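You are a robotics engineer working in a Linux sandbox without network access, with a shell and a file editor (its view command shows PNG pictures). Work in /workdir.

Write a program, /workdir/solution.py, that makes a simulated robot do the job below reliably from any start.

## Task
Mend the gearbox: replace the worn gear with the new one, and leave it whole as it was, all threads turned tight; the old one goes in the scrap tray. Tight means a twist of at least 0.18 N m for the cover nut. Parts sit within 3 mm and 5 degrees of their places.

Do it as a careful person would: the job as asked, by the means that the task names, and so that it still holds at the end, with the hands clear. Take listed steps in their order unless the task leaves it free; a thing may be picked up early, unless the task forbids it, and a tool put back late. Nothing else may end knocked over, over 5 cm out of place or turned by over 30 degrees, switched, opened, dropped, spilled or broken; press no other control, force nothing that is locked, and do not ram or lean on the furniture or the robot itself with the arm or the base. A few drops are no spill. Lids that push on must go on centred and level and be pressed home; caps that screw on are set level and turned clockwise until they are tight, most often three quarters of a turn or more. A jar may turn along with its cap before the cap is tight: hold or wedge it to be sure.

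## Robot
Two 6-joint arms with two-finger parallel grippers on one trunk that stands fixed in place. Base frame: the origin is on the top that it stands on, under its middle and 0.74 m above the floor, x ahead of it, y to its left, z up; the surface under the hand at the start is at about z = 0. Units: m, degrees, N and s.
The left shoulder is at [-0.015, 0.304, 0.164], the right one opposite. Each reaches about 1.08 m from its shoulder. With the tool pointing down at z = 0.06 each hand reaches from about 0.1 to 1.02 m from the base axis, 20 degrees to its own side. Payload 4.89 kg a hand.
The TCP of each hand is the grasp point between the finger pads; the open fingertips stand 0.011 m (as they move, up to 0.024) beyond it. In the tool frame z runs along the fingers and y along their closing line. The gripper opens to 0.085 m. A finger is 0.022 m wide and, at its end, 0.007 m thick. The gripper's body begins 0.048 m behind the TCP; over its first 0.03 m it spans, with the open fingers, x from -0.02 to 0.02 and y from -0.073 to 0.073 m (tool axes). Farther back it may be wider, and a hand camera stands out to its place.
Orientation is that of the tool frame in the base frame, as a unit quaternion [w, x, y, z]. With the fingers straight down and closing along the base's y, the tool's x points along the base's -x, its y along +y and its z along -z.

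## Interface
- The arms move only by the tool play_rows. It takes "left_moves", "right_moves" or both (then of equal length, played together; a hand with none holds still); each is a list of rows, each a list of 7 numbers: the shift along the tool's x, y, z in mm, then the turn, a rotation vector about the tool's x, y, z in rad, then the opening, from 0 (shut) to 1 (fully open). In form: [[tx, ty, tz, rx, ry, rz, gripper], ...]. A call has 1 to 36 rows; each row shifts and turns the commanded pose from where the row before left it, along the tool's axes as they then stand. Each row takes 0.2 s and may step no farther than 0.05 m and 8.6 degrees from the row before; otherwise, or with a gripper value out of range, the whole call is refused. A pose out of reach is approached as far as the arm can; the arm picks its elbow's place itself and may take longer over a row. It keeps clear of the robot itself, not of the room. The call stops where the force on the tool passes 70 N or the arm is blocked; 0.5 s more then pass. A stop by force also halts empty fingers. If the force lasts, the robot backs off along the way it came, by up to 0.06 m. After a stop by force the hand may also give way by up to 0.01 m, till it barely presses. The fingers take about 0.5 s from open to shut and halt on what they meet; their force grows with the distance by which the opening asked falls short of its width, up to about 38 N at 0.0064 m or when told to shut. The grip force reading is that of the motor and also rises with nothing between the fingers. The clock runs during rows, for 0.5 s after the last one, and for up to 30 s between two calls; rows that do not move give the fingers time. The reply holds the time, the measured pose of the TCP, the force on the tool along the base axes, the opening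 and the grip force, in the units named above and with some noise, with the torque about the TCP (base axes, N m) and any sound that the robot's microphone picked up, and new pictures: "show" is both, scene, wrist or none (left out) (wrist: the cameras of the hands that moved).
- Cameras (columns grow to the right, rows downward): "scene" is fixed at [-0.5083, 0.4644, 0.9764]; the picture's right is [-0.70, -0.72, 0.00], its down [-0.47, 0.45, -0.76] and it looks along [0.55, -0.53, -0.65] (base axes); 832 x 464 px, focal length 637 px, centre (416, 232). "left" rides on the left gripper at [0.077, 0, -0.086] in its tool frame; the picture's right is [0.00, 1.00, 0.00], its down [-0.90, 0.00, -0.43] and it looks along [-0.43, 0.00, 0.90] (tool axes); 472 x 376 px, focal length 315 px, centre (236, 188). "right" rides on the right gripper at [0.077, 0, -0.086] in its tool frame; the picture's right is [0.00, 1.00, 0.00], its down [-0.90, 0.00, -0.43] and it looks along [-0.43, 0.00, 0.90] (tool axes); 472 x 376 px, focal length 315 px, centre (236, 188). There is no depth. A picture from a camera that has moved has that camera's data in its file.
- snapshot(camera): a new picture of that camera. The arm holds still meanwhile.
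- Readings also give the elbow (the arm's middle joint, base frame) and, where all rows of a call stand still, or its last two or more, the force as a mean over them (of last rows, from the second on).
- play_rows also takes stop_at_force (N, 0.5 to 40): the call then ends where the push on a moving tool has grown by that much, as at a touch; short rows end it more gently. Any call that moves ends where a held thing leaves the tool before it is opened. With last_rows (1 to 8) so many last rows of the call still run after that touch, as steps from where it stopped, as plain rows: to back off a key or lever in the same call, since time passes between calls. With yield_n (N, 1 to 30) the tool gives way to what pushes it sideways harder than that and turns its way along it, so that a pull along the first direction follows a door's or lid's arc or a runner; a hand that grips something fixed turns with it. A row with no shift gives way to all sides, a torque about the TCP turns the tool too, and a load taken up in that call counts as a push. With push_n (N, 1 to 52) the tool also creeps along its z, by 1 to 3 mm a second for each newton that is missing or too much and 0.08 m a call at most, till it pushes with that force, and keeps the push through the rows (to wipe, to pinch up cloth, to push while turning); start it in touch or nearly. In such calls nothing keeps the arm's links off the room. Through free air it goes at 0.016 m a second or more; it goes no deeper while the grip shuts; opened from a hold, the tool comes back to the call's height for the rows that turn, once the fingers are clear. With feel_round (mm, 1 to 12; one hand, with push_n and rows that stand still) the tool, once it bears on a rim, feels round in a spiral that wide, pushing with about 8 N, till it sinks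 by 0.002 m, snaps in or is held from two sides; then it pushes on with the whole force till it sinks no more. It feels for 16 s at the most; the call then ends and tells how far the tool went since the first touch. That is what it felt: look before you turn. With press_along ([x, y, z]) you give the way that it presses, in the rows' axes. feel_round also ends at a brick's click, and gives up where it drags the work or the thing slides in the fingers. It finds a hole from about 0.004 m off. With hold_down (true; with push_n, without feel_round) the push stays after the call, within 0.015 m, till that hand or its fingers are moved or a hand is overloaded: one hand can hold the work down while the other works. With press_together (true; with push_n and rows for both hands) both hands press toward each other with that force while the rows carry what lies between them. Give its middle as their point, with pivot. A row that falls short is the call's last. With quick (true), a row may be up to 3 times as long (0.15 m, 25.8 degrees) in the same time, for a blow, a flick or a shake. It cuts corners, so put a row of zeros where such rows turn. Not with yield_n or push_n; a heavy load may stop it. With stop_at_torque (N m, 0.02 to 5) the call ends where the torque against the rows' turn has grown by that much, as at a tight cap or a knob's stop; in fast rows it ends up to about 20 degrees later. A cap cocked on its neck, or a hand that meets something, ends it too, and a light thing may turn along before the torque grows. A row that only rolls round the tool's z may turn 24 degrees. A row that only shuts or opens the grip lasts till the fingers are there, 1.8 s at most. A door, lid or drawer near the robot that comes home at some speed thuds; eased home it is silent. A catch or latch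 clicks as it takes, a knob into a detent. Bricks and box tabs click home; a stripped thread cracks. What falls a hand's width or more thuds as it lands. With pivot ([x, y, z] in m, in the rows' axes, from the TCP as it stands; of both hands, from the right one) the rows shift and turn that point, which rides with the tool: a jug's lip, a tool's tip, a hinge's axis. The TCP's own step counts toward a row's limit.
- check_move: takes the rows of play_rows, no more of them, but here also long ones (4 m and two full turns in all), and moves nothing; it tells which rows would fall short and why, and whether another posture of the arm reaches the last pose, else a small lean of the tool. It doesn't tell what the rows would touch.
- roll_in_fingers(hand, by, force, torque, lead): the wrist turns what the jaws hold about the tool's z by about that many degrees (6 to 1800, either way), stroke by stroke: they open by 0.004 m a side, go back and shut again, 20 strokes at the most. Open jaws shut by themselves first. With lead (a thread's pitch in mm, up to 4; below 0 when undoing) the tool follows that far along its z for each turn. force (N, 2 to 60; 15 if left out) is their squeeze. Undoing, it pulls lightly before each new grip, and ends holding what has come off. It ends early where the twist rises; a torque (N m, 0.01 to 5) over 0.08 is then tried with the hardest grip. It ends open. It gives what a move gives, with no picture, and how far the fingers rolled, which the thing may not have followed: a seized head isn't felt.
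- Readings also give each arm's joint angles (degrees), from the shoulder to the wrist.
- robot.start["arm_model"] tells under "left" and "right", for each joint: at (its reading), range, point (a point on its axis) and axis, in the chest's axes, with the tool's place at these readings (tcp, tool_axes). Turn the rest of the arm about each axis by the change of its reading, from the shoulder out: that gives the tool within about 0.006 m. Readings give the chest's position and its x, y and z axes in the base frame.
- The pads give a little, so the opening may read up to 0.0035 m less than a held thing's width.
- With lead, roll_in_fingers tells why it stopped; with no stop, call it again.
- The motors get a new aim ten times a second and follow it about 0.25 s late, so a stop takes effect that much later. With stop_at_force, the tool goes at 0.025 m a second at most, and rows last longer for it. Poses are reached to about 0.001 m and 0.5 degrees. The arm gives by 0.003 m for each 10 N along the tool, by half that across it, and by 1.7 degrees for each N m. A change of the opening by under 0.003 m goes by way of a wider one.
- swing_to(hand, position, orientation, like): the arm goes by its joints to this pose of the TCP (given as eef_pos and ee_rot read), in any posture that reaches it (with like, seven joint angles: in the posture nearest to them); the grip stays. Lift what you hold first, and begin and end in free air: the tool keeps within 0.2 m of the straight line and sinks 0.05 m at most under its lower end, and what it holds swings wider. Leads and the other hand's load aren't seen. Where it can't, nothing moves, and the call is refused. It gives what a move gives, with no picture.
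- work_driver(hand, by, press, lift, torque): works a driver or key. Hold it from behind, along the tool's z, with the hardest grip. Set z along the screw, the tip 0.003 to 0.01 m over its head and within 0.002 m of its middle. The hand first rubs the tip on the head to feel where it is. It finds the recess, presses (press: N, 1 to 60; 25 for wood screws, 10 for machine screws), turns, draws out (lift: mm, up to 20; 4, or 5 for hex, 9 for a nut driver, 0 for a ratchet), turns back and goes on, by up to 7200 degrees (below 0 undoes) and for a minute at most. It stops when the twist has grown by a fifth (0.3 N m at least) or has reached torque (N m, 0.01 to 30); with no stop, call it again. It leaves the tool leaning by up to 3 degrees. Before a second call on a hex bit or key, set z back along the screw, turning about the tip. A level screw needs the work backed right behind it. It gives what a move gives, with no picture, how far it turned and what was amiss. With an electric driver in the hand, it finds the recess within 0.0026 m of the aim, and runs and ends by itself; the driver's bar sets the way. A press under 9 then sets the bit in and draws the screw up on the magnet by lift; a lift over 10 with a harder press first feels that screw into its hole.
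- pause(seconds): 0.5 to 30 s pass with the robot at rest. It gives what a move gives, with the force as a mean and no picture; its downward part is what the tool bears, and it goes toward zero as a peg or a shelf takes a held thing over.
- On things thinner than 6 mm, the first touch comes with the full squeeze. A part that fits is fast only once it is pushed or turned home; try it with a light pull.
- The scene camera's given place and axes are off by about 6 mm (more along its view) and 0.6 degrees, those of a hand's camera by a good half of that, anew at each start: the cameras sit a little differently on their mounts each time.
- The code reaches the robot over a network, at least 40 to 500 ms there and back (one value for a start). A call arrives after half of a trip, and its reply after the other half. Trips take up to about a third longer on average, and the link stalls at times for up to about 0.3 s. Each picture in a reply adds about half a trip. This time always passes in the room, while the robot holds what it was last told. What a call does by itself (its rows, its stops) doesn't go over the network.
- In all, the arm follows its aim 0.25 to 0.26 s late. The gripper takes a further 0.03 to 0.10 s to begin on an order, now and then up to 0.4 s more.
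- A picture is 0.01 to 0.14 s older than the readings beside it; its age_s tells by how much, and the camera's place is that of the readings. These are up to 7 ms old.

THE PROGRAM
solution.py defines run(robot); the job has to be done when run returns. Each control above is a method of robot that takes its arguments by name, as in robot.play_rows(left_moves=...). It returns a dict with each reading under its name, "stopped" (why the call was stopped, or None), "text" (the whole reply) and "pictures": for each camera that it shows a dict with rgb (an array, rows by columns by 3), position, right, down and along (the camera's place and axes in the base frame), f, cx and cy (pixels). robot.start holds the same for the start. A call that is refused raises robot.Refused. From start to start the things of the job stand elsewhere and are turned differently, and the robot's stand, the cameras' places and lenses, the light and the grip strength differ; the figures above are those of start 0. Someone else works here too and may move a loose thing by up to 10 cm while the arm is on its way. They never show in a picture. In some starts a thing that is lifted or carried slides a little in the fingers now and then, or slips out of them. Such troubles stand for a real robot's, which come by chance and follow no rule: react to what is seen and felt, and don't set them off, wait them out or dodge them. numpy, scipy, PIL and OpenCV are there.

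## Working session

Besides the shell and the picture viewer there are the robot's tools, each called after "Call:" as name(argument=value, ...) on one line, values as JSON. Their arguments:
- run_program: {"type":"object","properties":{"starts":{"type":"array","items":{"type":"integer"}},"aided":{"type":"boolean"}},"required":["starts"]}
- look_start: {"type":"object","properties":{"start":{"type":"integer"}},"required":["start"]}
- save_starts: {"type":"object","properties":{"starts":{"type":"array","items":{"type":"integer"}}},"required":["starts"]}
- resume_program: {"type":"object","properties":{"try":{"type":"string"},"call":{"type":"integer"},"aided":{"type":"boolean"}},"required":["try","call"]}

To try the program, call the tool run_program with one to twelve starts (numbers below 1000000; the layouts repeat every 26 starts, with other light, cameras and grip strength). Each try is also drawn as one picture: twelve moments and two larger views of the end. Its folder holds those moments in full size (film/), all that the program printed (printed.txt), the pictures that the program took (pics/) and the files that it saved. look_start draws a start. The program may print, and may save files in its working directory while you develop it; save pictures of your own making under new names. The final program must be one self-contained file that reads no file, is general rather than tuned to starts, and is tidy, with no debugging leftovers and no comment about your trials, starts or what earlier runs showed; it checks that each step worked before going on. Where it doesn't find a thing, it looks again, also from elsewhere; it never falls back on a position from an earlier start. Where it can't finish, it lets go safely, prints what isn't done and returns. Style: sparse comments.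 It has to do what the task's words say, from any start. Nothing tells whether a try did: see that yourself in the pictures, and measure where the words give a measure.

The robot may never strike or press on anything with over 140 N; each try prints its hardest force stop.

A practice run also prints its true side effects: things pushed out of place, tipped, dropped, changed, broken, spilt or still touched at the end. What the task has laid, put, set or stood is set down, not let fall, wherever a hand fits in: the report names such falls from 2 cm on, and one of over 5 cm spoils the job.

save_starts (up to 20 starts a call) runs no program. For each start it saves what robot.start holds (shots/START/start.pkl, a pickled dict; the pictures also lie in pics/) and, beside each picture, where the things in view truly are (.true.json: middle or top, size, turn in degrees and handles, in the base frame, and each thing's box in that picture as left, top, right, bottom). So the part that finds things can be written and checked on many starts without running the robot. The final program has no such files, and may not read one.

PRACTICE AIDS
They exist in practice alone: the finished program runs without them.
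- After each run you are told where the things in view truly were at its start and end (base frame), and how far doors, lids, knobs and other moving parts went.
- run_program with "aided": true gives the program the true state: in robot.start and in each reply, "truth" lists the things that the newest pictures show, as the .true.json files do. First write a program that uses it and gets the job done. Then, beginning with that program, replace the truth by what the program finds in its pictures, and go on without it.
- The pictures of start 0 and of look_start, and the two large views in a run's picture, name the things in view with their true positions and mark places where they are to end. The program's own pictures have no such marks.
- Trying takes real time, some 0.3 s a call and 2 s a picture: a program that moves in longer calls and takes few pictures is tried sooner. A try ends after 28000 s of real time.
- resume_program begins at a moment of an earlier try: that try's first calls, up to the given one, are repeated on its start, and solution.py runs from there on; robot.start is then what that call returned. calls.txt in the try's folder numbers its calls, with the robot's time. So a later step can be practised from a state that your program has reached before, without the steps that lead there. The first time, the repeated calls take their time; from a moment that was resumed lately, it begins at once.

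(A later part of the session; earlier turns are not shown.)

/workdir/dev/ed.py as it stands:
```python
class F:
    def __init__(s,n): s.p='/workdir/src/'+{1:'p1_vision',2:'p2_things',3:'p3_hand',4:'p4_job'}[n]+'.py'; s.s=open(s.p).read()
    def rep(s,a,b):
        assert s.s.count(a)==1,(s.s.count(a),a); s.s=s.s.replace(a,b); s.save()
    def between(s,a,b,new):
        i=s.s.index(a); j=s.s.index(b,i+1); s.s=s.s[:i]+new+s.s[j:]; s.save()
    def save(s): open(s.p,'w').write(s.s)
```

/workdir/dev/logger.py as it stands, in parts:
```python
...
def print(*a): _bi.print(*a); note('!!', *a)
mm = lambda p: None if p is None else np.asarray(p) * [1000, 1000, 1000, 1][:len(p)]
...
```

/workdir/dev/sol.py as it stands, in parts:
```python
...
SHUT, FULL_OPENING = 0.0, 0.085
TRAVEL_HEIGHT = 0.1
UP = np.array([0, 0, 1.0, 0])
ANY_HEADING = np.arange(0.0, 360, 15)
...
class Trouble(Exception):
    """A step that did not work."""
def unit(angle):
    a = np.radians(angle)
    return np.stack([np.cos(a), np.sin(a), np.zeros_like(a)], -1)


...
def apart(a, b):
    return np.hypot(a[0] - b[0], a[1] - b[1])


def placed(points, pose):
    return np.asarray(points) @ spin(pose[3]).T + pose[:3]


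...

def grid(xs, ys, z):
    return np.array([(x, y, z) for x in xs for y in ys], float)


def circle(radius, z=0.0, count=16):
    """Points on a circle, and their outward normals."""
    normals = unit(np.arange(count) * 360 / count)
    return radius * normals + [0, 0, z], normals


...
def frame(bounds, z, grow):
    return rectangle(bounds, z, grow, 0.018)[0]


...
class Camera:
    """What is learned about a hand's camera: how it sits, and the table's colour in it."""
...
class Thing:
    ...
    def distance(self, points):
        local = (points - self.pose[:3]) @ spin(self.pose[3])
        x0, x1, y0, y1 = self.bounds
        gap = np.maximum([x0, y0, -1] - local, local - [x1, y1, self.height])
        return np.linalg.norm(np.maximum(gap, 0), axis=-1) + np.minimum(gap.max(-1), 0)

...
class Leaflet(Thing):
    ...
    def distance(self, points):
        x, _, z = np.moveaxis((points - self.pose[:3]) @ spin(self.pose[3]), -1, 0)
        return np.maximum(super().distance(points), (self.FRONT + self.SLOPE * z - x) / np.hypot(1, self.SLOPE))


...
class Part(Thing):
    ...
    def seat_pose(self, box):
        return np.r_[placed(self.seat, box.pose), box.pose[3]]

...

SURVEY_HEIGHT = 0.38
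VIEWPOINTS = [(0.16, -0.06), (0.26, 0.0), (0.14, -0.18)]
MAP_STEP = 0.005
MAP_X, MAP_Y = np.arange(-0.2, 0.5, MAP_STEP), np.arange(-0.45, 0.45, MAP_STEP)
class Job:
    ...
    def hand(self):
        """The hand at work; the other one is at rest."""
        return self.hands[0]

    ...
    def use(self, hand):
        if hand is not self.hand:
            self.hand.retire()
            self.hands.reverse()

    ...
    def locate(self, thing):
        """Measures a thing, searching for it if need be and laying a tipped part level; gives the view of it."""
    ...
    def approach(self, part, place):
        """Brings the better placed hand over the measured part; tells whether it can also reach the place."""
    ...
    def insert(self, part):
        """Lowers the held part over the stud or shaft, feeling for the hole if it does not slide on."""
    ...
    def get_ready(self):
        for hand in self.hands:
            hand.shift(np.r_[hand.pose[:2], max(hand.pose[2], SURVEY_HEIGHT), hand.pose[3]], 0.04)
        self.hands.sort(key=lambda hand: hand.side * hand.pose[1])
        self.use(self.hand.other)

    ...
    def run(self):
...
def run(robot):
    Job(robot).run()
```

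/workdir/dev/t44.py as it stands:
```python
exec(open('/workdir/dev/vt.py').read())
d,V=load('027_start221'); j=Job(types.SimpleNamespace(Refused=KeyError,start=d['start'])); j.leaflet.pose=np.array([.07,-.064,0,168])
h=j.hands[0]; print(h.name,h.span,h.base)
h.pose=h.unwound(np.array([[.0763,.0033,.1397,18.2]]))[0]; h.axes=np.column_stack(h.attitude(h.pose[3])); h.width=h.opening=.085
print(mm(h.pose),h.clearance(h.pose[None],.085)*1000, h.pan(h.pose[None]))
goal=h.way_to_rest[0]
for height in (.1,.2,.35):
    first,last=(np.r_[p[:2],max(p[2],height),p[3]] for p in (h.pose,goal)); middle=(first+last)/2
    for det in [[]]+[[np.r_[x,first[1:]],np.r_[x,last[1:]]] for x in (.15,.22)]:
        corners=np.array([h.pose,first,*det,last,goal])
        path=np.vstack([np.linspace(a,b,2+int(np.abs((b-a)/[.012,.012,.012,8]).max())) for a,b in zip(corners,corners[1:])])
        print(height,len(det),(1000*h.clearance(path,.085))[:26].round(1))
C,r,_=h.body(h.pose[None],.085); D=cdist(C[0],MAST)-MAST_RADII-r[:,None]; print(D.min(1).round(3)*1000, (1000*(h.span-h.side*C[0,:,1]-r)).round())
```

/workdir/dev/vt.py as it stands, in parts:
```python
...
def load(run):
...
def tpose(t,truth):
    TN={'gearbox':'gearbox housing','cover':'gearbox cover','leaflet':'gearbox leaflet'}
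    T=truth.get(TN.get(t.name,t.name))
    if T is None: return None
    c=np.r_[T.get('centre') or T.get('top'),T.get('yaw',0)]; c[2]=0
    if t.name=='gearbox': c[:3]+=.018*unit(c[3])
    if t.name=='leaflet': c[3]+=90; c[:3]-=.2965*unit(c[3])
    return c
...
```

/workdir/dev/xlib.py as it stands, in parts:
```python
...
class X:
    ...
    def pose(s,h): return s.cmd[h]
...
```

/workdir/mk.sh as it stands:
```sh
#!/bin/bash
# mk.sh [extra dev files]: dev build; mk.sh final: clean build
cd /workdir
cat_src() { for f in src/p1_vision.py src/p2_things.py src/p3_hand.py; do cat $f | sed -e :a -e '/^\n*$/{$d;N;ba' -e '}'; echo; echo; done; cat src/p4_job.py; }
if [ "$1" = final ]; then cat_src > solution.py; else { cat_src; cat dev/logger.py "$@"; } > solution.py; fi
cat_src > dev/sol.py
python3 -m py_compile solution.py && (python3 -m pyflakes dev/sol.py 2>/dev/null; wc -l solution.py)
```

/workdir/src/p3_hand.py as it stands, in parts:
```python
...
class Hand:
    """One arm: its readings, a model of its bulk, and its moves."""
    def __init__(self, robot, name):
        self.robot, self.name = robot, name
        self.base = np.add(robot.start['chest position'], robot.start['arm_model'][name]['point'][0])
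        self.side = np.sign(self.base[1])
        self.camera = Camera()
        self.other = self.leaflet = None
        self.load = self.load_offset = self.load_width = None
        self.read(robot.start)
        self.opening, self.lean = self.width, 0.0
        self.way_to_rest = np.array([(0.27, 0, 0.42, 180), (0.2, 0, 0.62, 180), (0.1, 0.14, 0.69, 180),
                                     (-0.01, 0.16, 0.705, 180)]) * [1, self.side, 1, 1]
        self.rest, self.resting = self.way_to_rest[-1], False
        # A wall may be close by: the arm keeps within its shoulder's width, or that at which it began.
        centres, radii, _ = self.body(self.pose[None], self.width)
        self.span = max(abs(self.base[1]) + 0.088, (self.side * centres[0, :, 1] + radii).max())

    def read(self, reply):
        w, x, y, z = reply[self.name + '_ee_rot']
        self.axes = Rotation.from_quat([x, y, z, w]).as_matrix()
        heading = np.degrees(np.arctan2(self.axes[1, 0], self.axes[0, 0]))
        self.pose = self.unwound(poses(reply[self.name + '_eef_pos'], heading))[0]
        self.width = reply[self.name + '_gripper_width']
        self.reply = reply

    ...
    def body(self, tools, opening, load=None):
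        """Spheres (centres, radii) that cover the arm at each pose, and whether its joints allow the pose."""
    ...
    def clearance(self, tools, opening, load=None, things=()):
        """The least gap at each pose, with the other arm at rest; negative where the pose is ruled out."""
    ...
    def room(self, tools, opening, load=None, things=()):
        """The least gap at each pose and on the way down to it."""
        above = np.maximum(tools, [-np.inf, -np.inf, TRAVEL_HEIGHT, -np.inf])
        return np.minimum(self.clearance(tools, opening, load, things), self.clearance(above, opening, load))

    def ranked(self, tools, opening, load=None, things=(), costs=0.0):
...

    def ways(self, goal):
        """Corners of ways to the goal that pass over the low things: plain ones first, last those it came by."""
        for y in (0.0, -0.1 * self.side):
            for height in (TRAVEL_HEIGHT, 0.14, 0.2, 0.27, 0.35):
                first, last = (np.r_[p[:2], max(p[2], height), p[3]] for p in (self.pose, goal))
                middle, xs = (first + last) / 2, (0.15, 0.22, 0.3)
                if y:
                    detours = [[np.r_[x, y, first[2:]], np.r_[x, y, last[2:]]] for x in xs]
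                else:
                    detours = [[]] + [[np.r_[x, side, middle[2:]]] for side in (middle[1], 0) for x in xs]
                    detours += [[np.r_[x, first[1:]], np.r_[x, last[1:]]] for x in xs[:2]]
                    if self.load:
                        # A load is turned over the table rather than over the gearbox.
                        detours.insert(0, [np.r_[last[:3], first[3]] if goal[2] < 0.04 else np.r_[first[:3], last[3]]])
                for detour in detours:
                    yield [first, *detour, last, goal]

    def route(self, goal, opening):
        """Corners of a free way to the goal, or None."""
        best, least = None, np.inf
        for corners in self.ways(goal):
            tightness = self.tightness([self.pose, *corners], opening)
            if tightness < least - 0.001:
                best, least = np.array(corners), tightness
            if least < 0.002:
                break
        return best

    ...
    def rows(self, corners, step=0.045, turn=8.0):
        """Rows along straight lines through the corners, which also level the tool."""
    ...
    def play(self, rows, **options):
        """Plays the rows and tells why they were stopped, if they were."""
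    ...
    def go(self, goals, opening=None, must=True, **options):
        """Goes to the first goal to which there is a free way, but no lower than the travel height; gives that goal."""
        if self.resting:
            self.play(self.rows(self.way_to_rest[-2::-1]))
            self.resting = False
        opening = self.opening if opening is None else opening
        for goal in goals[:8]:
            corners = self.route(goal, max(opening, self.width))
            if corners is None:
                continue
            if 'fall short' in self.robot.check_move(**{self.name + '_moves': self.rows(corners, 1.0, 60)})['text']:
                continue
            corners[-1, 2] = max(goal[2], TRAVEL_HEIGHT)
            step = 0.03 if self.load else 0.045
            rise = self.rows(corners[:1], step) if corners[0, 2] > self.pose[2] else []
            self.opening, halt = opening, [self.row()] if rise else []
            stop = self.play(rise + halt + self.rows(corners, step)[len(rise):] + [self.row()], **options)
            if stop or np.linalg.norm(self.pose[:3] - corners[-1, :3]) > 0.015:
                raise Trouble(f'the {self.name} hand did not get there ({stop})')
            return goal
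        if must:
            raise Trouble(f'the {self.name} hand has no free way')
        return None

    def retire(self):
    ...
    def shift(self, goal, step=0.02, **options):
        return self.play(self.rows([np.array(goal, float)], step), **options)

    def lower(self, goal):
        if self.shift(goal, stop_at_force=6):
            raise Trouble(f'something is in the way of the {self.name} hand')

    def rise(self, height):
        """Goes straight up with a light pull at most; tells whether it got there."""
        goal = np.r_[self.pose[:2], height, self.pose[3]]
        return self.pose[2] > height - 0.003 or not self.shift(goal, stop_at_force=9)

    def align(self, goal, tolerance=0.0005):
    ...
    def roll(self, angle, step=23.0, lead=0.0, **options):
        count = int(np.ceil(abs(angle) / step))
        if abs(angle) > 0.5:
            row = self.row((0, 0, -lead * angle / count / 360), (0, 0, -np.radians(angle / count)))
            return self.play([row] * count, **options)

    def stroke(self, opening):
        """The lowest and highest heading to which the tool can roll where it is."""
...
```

```bash
cd /workdir && python3 - <<'E'
import sys; sys.path.insert(0,'dev')
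from ed import F
f=F(3)
f.between("    def ways(","    # Moves",'''    def ways(self, goal):
        """Corners of ways to the goal that pass over the low things, the plain ones first."""
        xs = (0.15, 0.22, 0.3)
        for height in (TRAVEL_HEIGHT, 0.14, 0.2, 0.27, 0.35):
            first, last = raised(self.pose, height), raised(goal, height)
            middle = (first + last) / 2
            detours = [[]] + [[np.r_[x, y, middle[2:]]] for y in (middle[1], 0) for x in xs]
            detours += [[np.r_[x, first[1:]], np.r_[x, last[1:]]] for x in xs[:2]]
            detours += [[np.r_[x, -0.1 * self.side, end[2:]] for end in (first, last)] for x in xs]
            if self.load:
                # A load is turned over the table rather than over the gearbox.
                detours.insert(0, [np.r_[last[:3], first[3]] if goal[2] < 0.04 else np.r_[first[:3], last[3]]])
            for detour in detours:
                yield np.array([first, *detour, last, goal])

    def route(self, goal, opening):
        """Corners of a free way to the goal, or None."""
        best, least = None, np.inf
        for corners in self.ways(goal):
            tightness = self.tightness([self.pose, *corners], opening)
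            if tightness < 0.002:
                return corners
            if tightness < least - 0.001:
                best, least = corners, tightness
        return best

''')
f.rep("""        above = np.maximum(tools, [-np.inf, -np.inf, TRAVEL_HEIGHT, -np.inf])
        return np.minimum(self.clearance(tools, opening, load, things), self.clearance(above, opening, load))
""","""        return np.minimum(self.clearance(tools, opening, load, things), self.clearance(raised(tools), opening, load))
""")
f.rep("""            corners[-1, 2] = max(goal[2], TRAVEL_HEIGHT)
""","""            corners = raised(corners)
""")
f.rep("""            return goal
        if must:
            raise Trouble(f'the {self.name} hand has no free way')
        return None
""","""            self.ways_back = self.ways_back + [corners[::-1]] if goal[2] < SURVEY_HEIGHT else []
            return goal
        if len(goals) and self.back_out():
            return self.go(goals, opening, must, **options)
        if must:
            raise Trouble(f'the {self.name} hand has no free way')
        return None

    def back_out(self):
        \"\"\"Goes back along the last way down here; tells whether there was one, and it is still free.\"\"\"
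        if not self.ways_back:
            return False
        corners = [raised(self.pose), *self.ways_back.pop()]
        return self.tightness([self.pose, *corners], self.width) < np.inf and not self.play(self.rows(corners, 0.03))
""")
f.rep("""        self.rest, self.resting = self.way_to_rest[-1], False
""","""        self.rest, self.resting, self.ways_back = self.way_to_rest[-1], False, []
""")
f=F(1)
f.rep("TRAVEL_HEIGHT = 0.1\n","TRAVEL_HEIGHT, SURVEY_HEIGHT = 0.1, 0.38\n")
f.rep("""def grid(xs""","""def raised(tools, height=TRAVEL_HEIGHT):
    return np.maximum(tools, [-np.inf, -np.inf, height, -np.inf])


def grid(xs""")
f=F(4)
f.rep("SURVEY_HEIGHT = 0.38\n","")
f.rep("hand.shift(np.r_[hand.pose[:2], max(hand.pose[2], SURVEY_HEIGHT), hand.pose[3]], 0.04)","hand.shift(raised(hand.pose, SURVEY_HEIGHT), 0.04)")
f=F(3)
f.rep("""        goal = np.r_[self.pose[:2], height, self.pose[3]]
        return self.pose[2] > height - 0.003 or not self.shift(goal, stop_at_force=9)
""","""        return self.pose[2] > height - 0.003 or not self.shift(raised(self.pose, height), stop_at_force=9)
""")
E
./mk.sh; python3 - <<'E'
exec(open('/workdir/dev/t44.py').read().split("goal=h.way")[0])
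print([mm(c) for c in h.route(h.way_to_rest[0],.085)])
E
```

```text
1468 solution.py
left 0.508 [0.1 0.4 0.2]
[ 76.3   3.3 139.7  18.2] [5.3] [69.]
[array([ 76.3,   3.3, 139.7,  18.2]), array([ 150. , -100. ,  139.7,   18.2]), array([ 150., -100.,  420.,  180.]), array([270.,   0., 420., 180.]), array([270.,   0., 420., 180.])]
```

```bash
cd /workdir && cat > dev/t45.py <<'E'
exec(open('/workdir/dev/vt.py').read())
import glob
LAY={}; TR=pickle.load(open('/workdir/dev/layouts.pkl','rb'))
for f in sorted(glob.glob('/workdir/runs/02[0-7]*/log.pkl')+glob.glob('/workdir/runs/01[5-9]*/log.pkl')):
    s=int(f.split('start')[1].split('/')[0])%26; d=pickle.load(open(f,'rb'))
    if 'start' in d and 'arm_model' in d['start'] and len(d['states'])>3 and d['states'][2][3]['bare'] is not None and f[14:17] not in ('021','024'):
        tr={**{t['name']:t for e in d['views'][:20][::-1] for t in e['truth'] or []},**TR[s]}
        if 'gearbox leaflet' not in tr: tr['gearbox leaflet']=d['truth']['gearbox leaflet']
        LAY.setdefault(s,[]).append(({k:v for k,v in d['start'].items() if k!='truth'},tr,d['states'][2][3]['bare']))
pickle.dump(LAY,open('/workdir/dev/lay2.pkl','wb')); print({k:len(v) for k,v in sorted(LAY.items())})
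E
python3 dev/t45.py; cat > dev/dry.py <<'E'
"""Kinematic dry run of the planner: dry.py FIRST LAST [p_move p_drop]"""
import sys
exec(open('/workdir/dev/vt.py').read())
from multiprocessing import Pool
import builtins, traceback
LAY=pickle.load(open('/workdir/dev/lay2.pkl','rb'))
PM,PD=(map(float,sys.argv[3:5]) if len(sys.argv)>4 else (.15,.05))
W=types.SimpleNamespace()
def print(*a): W.log.append(' '.join(map(str,a)))
def spot_free(part,c):
    j=W.j; rim=frame(part.bounds,0,0) if part is j.cover else circle(part.bounds[1])[0]; pts=placed(np.vstack([rim,[0,0,0]]),c)
    if not W.table[tuple(np.clip(np.round((c[:2]-[MAP_X[0],MAP_Y[0]])/MAP_STEP).astype(int),0,[len(MAP_X)-1,len(MAP_Y)-1]))]: return False
    if np.hypot(*pts[:,:2].T).min()<.06 or min(np.hypot(*(pts[:,:2]-h.base[:2]).T).min() for h in j.hands)<.085: return False
    for t in (j.leaflet,j.box,j.scrap,*j.parts):
        if t is not part and not (t in j.parts and W.seated[t.name]):
            t2=copy.copy(t); t2.pose=W.pose[t.name]
            if t2.distance(pts).min()<.001: return False
    return True
def scatter(part,c,lo,hi):
    for k in range(300):
        p=np.r_[c[:2]+W.rng.uniform(lo,hi+k*.0003)*unit(W.rng.uniform(0,360))[:2],0,c[3]+W.rng.uniform(-25,25)]
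        if spot_free(part,p): W.pose[part.name]=p; return
class Rb:
    Refused=KeyError
    def __init__(s,st): s.start=st; s.L=dict(st); s.rows=0
    def check_move(s,**k): return {'text':''}
    def play_rows(s,**k):
        n='left' if 'left_moves' in k else 'right'; L=s.L=dict(s.L); q=L[n+'_ee_rot']; R=Rotation.from_quat([*q[1:],q[0]]); p=np.array(L[n+'_eef_pos']); h=next(h for h in W.j.hands if h.name==n)
        T=[]; rows=k[n+'_moves']; assert 1<=len(rows)<=36; drop=W.rng.integers(len(rows)) if W.held and len(rows)>5 and p[2]<.3 and W.rng.random()<PD else -1
        for i,r in enumerate(rows):
            assert np.linalg.norm(r[:3])<=50.01 and (np.linalg.norm(r[3:6])<=.15 or np.abs(r[3:5]).max()==0),r
            p=p+R.apply(np.array(r[:3])/1e3); R=R*Rotation.from_rotvec(r[3:6]); s.rows+=1; M=R.as_matrix(); T.append(np.r_[p,np.degrees(np.arctan2(M[1,0],M[0,0]))])
            if i==drop and p[2]>.06: scatter(W.held,T[-1],0,.04); print('drop',W.held.name,mm(W.pose[W.held.name])); W.held=None; break
        w=r[6]*.085
        if w==0 and not W.held and p[2]<.095:
            for part in W.j.parts[::-1]:
                if apart(p,W.pose[part.name])<.012 and part is W.want: W.held=part; W.seated[part.name]=False; W.turn=W.pose[part.name][3]-T[-1][3]
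        if W.held and w>0:
            W.pose[W.held.name]=np.r_[p[:2],0,T[-1][3]+W.turn]; W.seated[W.held.name]=apart(p,W.held.seat_pose(W.j.box))<.004; W.held=None
        L[n+'_gripper_width']=W.held.width-.001 if W.held else w; L[n+'_eef_pos']=p; q=R.as_quat(); L[n+'_ee_rot']=[q[3],*q[:3]]; L['stopped']=None; L[n+'_force']=[0,0,0]
        if h.lean==0:
            C,r,_=h.body(np.array(T),L[n+'_gripper_width']); t2=copy.copy(W.j.leaflet); t2.pose=W.pose['leaflet']; W.gap=min(W.gap,(t2.distance(C)-r)[:,2:].min())
        return L
class V:
    def __init__(s,h): s.heading=h.pose[3]
    def hide(s,c): pass
Hand.view=lambda h:V(h)
Camera.learn_wood=lambda c,v:None
def top_view(*a): return W.bare.astype(float),np.ones(W.bare.shape)
def spot(t,views,span=.43,near=False,least=.6):
    p=W.pose[t.name]
    if near and apart(p,t.pose)>span: return False
    t.pose=p*[1,1,0,1]+W.rng.normal(0,1,4)*[.003,.003,0,.6]; t.score=.9; return True
def measure(t,view):
    p=W.pose[t.name]
    if apart(p,t.pose)>.06: return False
    t.pose=p*[1,1,0,1]+W.rng.normal(0,1,4)*[.0004,.0004,0,.3]; return True
for c in (Thing,Cover): c.spot=spot
for c in (Thing,Tray,Gear,Cover,Nut): c.measure=measure
for c in (Nut,Cover,Gear): c.in_seat=lambda t,v,b:W.seated[t.name]
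def fit_outline(v,o,p,*a,**k): return W.pose['gearbox'].copy(),1
def settle(h,lowest,*a,**k): h.shift(np.r_[h.pose[:2],lowest+.006,h.pose[3]]); return True
Hand.settle=settle
def strokes(j):
    lo,hi=j.hand.stroke(j.nut.opening); W.stroke=min(W.stroke,hi-lo); j.hand.roll(W.rng.choice([lo,hi])-j.hand.pose[3])
Job.unscrew=Job.start_thread=strokes
def tighten(j,nut):
    j.approach(nut,None); j.hand.lower(np.r_[nut.pose[:3]+[0,0,nut.hold+.009],j.hand.pose[3]]); strokes(j); j.locate(j.box)
Job.tighten=tighten
_g,_r,_b=Job.grasp,Job.rescue,Hand.back_out
def grasp(j,part):
    W.want=part
    if not part.seated and W.rng.random()<PM and part.name not in W.moved:
        W.moved.add(part.name); scatter(part,W.pose[part.name],.03,.1); print('moved',part.name,mm(W.pose[part.name]))
    _g(j,part)
def rescue(j,part,*a,**k): W.want=part; print('rescue',part.name); _r(j,part,*a,**k)
def back_out(h):
    r=_b(h)
    if r: print('backed out')
    return r
Job.grasp,Job.rescue,Hand.back_out=grasp,rescue,back_out
def one(seed):
    rng=np.random.default_rng(seed); s=seed%26; st,tr,bare=LAY[s][rng.integers(len(LAY[s]))]
    rb=Rb(st); j=Job(rb); vars(W).update(j=j,rng=rng,bare=bare,table=grey_closing(bare,36),log=[],held=None,want=None,gap=1,stroke=999,moved=set())
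    W.pose={t.name:tpose(t,tr) for t in (j.leaflet,j.box,j.scrap,j.new)}; W.seated={p.name:p.seated for p in j.parts}
    j.box.pose=W.pose['gearbox']
    for p in j.parts[:4]: W.pose[p.name]=p.seat_pose(j.box)
    j.box.pose=None
    if rng.random()<.6:
        for h in j.hands: h.span=abs(h.base[1])+.088
    if rng.random()<.4:
        gr=j.get_ready; j.get_ready=lambda:(gr(),j.use(j.hand.other))
    try: j.run()
    except Exception: print(traceback.format_exc()[-600:])
    return seed,'mended' in W.log[-1],W.gap,W.stroke,rb.rows,W.log
if __name__=='__main__':
    with Pool(2) as p: R=p.map(one,range(int(sys.argv[1]),int(sys.argv[2])),1)
    P=builtins.print; pickle.dump(R,open('/tmp/dry.pkl','wb'))
    P('ok',sum(r[1] for r in R),'of',len(R),'least gaps',np.sort([r[2]*1e3 for r in R])[:6],'strokes',np.sort([r[3] for r in R])[:4],'rows',np.percentile([r[4] for r in R],[50,100]),
      *[f'{k}: {sum(k in l for r in R for l in r[5])}' for k in ('moved','drop','rescue','backed','no free','out of reach')])
    for r in [r for r in R if not r[1]][:12]:
        P(r[0],r[0]%26,' | '.join(l[:60 if 'Traceback' not in l and 'File' not in l else 700] for i,l in enumerate(r[5]) if l not in r[5][max(i-2,0):i] and 'Not done' not in l)[-520:])
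E
export OMP_NUM_THREADS=1; time python3 dev/dry.py 0 26 0 0
```

```text
{0: 2, 1: 4, 2: 4, 3: 1, 4: 3, 5: 3, 6: 3, 7: 5, 8: 2, 9: 2, 10: 2, 11: 2, 12: 2, 13: 2, 14: 2, 15: 1, 17: 1, 18: 1, 19: 2, 20: 4, 21: 1, 22: 3, 23: 1, 24: 1, 25: 2}multiprocessing.pool.RemoteTraceback: 
"""
Traceback (most recent call last):
  File "/workdir/dev/dry.py", line 83, in one
    rng=np.random.default_rng(seed); s=seed%26; st,tr,bare=LAY[s][rng.integers(len(LAY[s]))]
                                                           ~~~^^^
KeyError: 16
"""

The above exception was the direct cause of the following exception:

Traceback (most recent call last):
  File "/workdir/dev/dry.py", line 97, in <module>
    with Pool(2) as p: R=p.map(one,range(int(sys.argv[1]),int(sys.argv[2])),1)
                         ~~~~~^^^^^^^^^^^^^^^^^^^^^^^^^^^^^^^^^^^^^^^^^^^^^^^^
KeyError: 16

real	2m4.505s
user	3m26.760s
sys	0m33.474s
```

```bash
cd /workdir && ls -d runs/*start{16,42,68,94,120} 2>/dev/null; sed -i "s/ and f\[14:17\] not in ('021','024')/ and (f[14:17] not in ('021','024') or s==16)/" dev/t45.py && python3 dev/t45.py; export OMP_NUM_THREADS=1 OPENBLAS_NUM_THREADS=1; time python3 dev/dry.py 0 26 0 0
```

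```text
runs/014_start42
runs/021_start94
{0: 2, 1: 4, 2: 4, 3: 1, 4: 3, 5: 3, 6: 3, 7: 5, 8: 2, 9: 2, 10: 2, 11: 2, 12: 2, 13: 2, 14: 2, 15: 1, 16: 1, 17: 1, 18: 1, 19: 2, 20: 4, 21: 1, 22: 3, 23: 1, 24: 1, 25: 2}
ok 25 of 26 least gaps [ 1.6  5.3  8.2 13.2 26.7 28. ] strokes [320. 320. 320. 320.] rows [ 960.5 1119. ] moved: 0 drop: 0 rescue: 0 backed: 0 no free: 0 out of reach: 0
14 14 Trouble: no hand can bring the worn gear to the scrap tray.
real	2m7.307s
user	3m29.413s
sys	0m34.914s
```

```bash
cd /workdir && python3 - <<'E'
s=open('/workdir/dev/dry.py').read()
s=s.replace("W.gap=min(W.gap,(t2.distance(C)-r)[:,2:].min())","G=(t2.distance(C)-r)[:,2:]\n            if G.min()<W.gap: W.gap=G.min(); W.where=(n,mm(T[G.min(1).argmin()]),G.min(0).argmin()+2,[f.name for f in traceback.extract_stack() if f.filename=='<string>'][2:])")
s=s.replace("rb.rows,W.log","rb.rows,W.log,W.where")
s=s.replace("    for r in [r for r in R if not r[1]]","    for r in sorted(R,key=lambda r:r[2])[:4]: P('gap %.0f'%(r[2]*1e3),r[0],r[0]%26,*r[6])\n    for r in [r for r in R if not r[1]]")
open('/workdir/dev/dry.py','w').write(s)
E
export OMP_NUM_THREADS=1 OPENBLAS_NUM_THREADS=1; python3 - <<'E'
import pickle
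R=pickle.load(open('/tmp/dry.pkl','rb')); print([(r[0],round(r[2]*1e3)) for r in sorted(R,key=lambda r:r[2])[:6]])
E
cat > dev/dry1.py <<'E'
import sys
seed=int(sys.argv[1]); sys.argv=[0,0,0,*sys.argv[2:]]; __name__='x'
exec(open('/workdir/dev/dry.py').read())
def _w(name):
    f=getattr(Job,name)
    def g(s,*a,**k):
        print('  ',name,*[getattr(x,'name','') for x in a],s.hand.name,mm(s.hand.pose)); return f(s,*a,**k)
    setattr(Job,name,g)
for n in ('attempt','approach','grasp','park','survey','recover','rescue'): _w(n)
r=one(seed); builtins.print('\n'.join(r[5][:int(__import__('os').environ.get('N',70))])); builtins.print(r[2],r[6],{k:mm(v) for k,v in W.pose.items()},[h.span for h in W.j.hands])
E
N=40 python3 dev/dry1.py 14 0 0
```

```text
[(25, 2), (21, 5), (9, 8), (23, 13), (19, 27), (11, 28)]
   attempt  left [408.6 449.  247.8 180. ]
   attempt  left [408.6 449.  380.  180. ]
   survey  left [408.6 449.  380.  180. ]
   survey  right [ -10. -160.  705.  180.]
   attempt  cover nut right [182.   88.7 140.  189.5]
   approach cover nut  right [182.   88.7 140.  189.5]
   grasp cover nut right [129.4  77.5 100.  195. ]
   park cover nut right [129.4  77.5  89.  405. ]
   attempt  cover right [220.  70.  19. 390.]
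   approach cover  right [220.  70.  19. 390.]
   grasp cover right [128.2  76.8 100.  278.6]
   park cover right [128.2  76.8  74.  278.6]
   attempt  idler right [ 290. -215.   15.  270.]
   approach idler  right [ 290. -215.   15.  270.]
   grasp idler right [128.7  77.  100.   99.1]
   park idler right [128.7  77.   97.8  99.1]
   attempt  worn gear right [235.   0.  24. 120.]
   approach worn gear scrap tray right [235.   0.  24. 120.]
   grasp worn gear right [124.7 103.2 100.   99.2]
   park worn gear right [124.7 103.2  81.8  99.2]
   approach worn gear scrap tray right [205. 120.  24. 180.]
   grasp worn gear right [204.9 119.4 100.  165. ]
   park worn gear right [204.9 119.4  45.8 165. ]
Trouble: no hand can bring the worn gear to the scrap tray.
   recover right [205. 120.  24. 180.]
   approach worn gear scrap tray right [205. 120. 100. 180.]
   grasp worn gear right [204.9 120.4 100.  180. ]
   park worn gear right [204.9 120.4  45.8 180. ]
   approach worn gear scrap tray right [205. 120.  24. 180.]
   grasp worn gear right [204.6 119.6 100.  165. ]
   park worn gear right [204.6 119.6  45.8 165. ]
Trouble: no hand can bring the worn gear to the scrap tray.
   recover right [205. 120.  24. 180.]
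   approach worn gear scrap tray right [205. 120. 100. 180.]
   grasp worn gear right [204.9 120.  100.  165. ]
   park worn gear right [204.9 120.   45.8 165. ]
   approach worn gear scrap tray right [205. 120.  24. 180.]
   grasp worn gear right [205. 120. 100. 165.]
   park worn gear right [205.  120.   45.8 165. ]
Trouble: no hand can bring the worn gear to the scrap tray.
0.045445774224338896 ('right', array([ 270.9, -129.1,  100. ,  -90. ]), np.int64(26), ['attempt', 'take_off', 'park', 'set_down', 'go', 'play', 'play_rows']) {'leaflet': array([122.2, 148.7,   0. ,  -4. ]), 'gearbox': array([128.8,  77.2,   0. , -81. ]), 'scrap tray': array([ 165., -104.,    0., -100.]), 'new gear': array([240., 171.,   0., 127.]), 'cover nut': array([220.,  70.,   0., 114.]), 'cover': array([ 290. , -215. ,    0. ,  -89.6]), 'idler': array([235. ,   0. ,   0. , -60.1]), 'worn gear': array([205. , 120. ,   0. , 119.8])} [np.float64(0.508), np.float64(0.508)]
```

```bash
cd /workdir; ls; ls dev src; wc -l src/*; cat mk.sh
```

```text
__pycache__
dev
mk.sh
pics
runs
shots
solution.py
src
start0
dev:
a.png
b.png
c.png
d.png
dry.py
dry1.py
e1.py
e2.py
e3.py
e4.py
e5.py
e6.py
e7.py
e8.py
e9.py
ed.py
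final_025.py
kin.py
lay.py
lay2.pkl
layouts.pkl
logger.py
m0.png
m1.py
m12.png
m18.png
m2.py
m24.png
m3.py
m6.png
mkres.py
mont.py
mr.py
mx.py
pts.pkl
sheet.py
sol.py
src_019
src_021
src_023
src_027
t1.py
t10.py
t11.py
t12.py
t13.py
t14.py
t15.py
t16.py
t17.py
t18.py
t19.py
t2.py
t20.py
t21.py
t22.py
t23.py
t24.py
t25.py
t26.py
t27.py
t28.py
t29.py
t3.py
t30.py
t31.py
t32.py
t33.py
t34.py
t35.py
t36.py
t37.py
t38.py
t39.py
t4.py
t40.py
t41.py
t42.py
t43.py
t44.py
t45.py
t46.py
t5.py
t6.py
t7.py
t8.py
t9.py
vt.py
xlib.py

src:
p1_vision.py
p2_things.py
p3_hand.py
p4_job.py
  292 src/p1_vision.py
  220 src/p2_things.py
  326 src/p3_hand.py
  533 src/p4_job.py
 1371 total
#!/bin/bash
# mk.sh [extra dev files]: dev build; mk.sh final: clean build
cd /workdir
cat_src() { for f in src/p1_vision.py src/p2_things.py src/p3_hand.py; do cat $f | sed -e :a -e '/^\n*$/{$d;N;ba' -e '}'; echo; echo; done; cat src/p4_job.py; }
if [ "$1" = final ]; then cat_src > solution.py; else { cat_src; cat dev/logger.py "$@"; } > solution.py; fi
cat_src > dev/sol.py
python3 -m py_compile solution.py && (python3 -m pyflakes dev/sol.py 2>/dev/null; wc -l solution.py)
```

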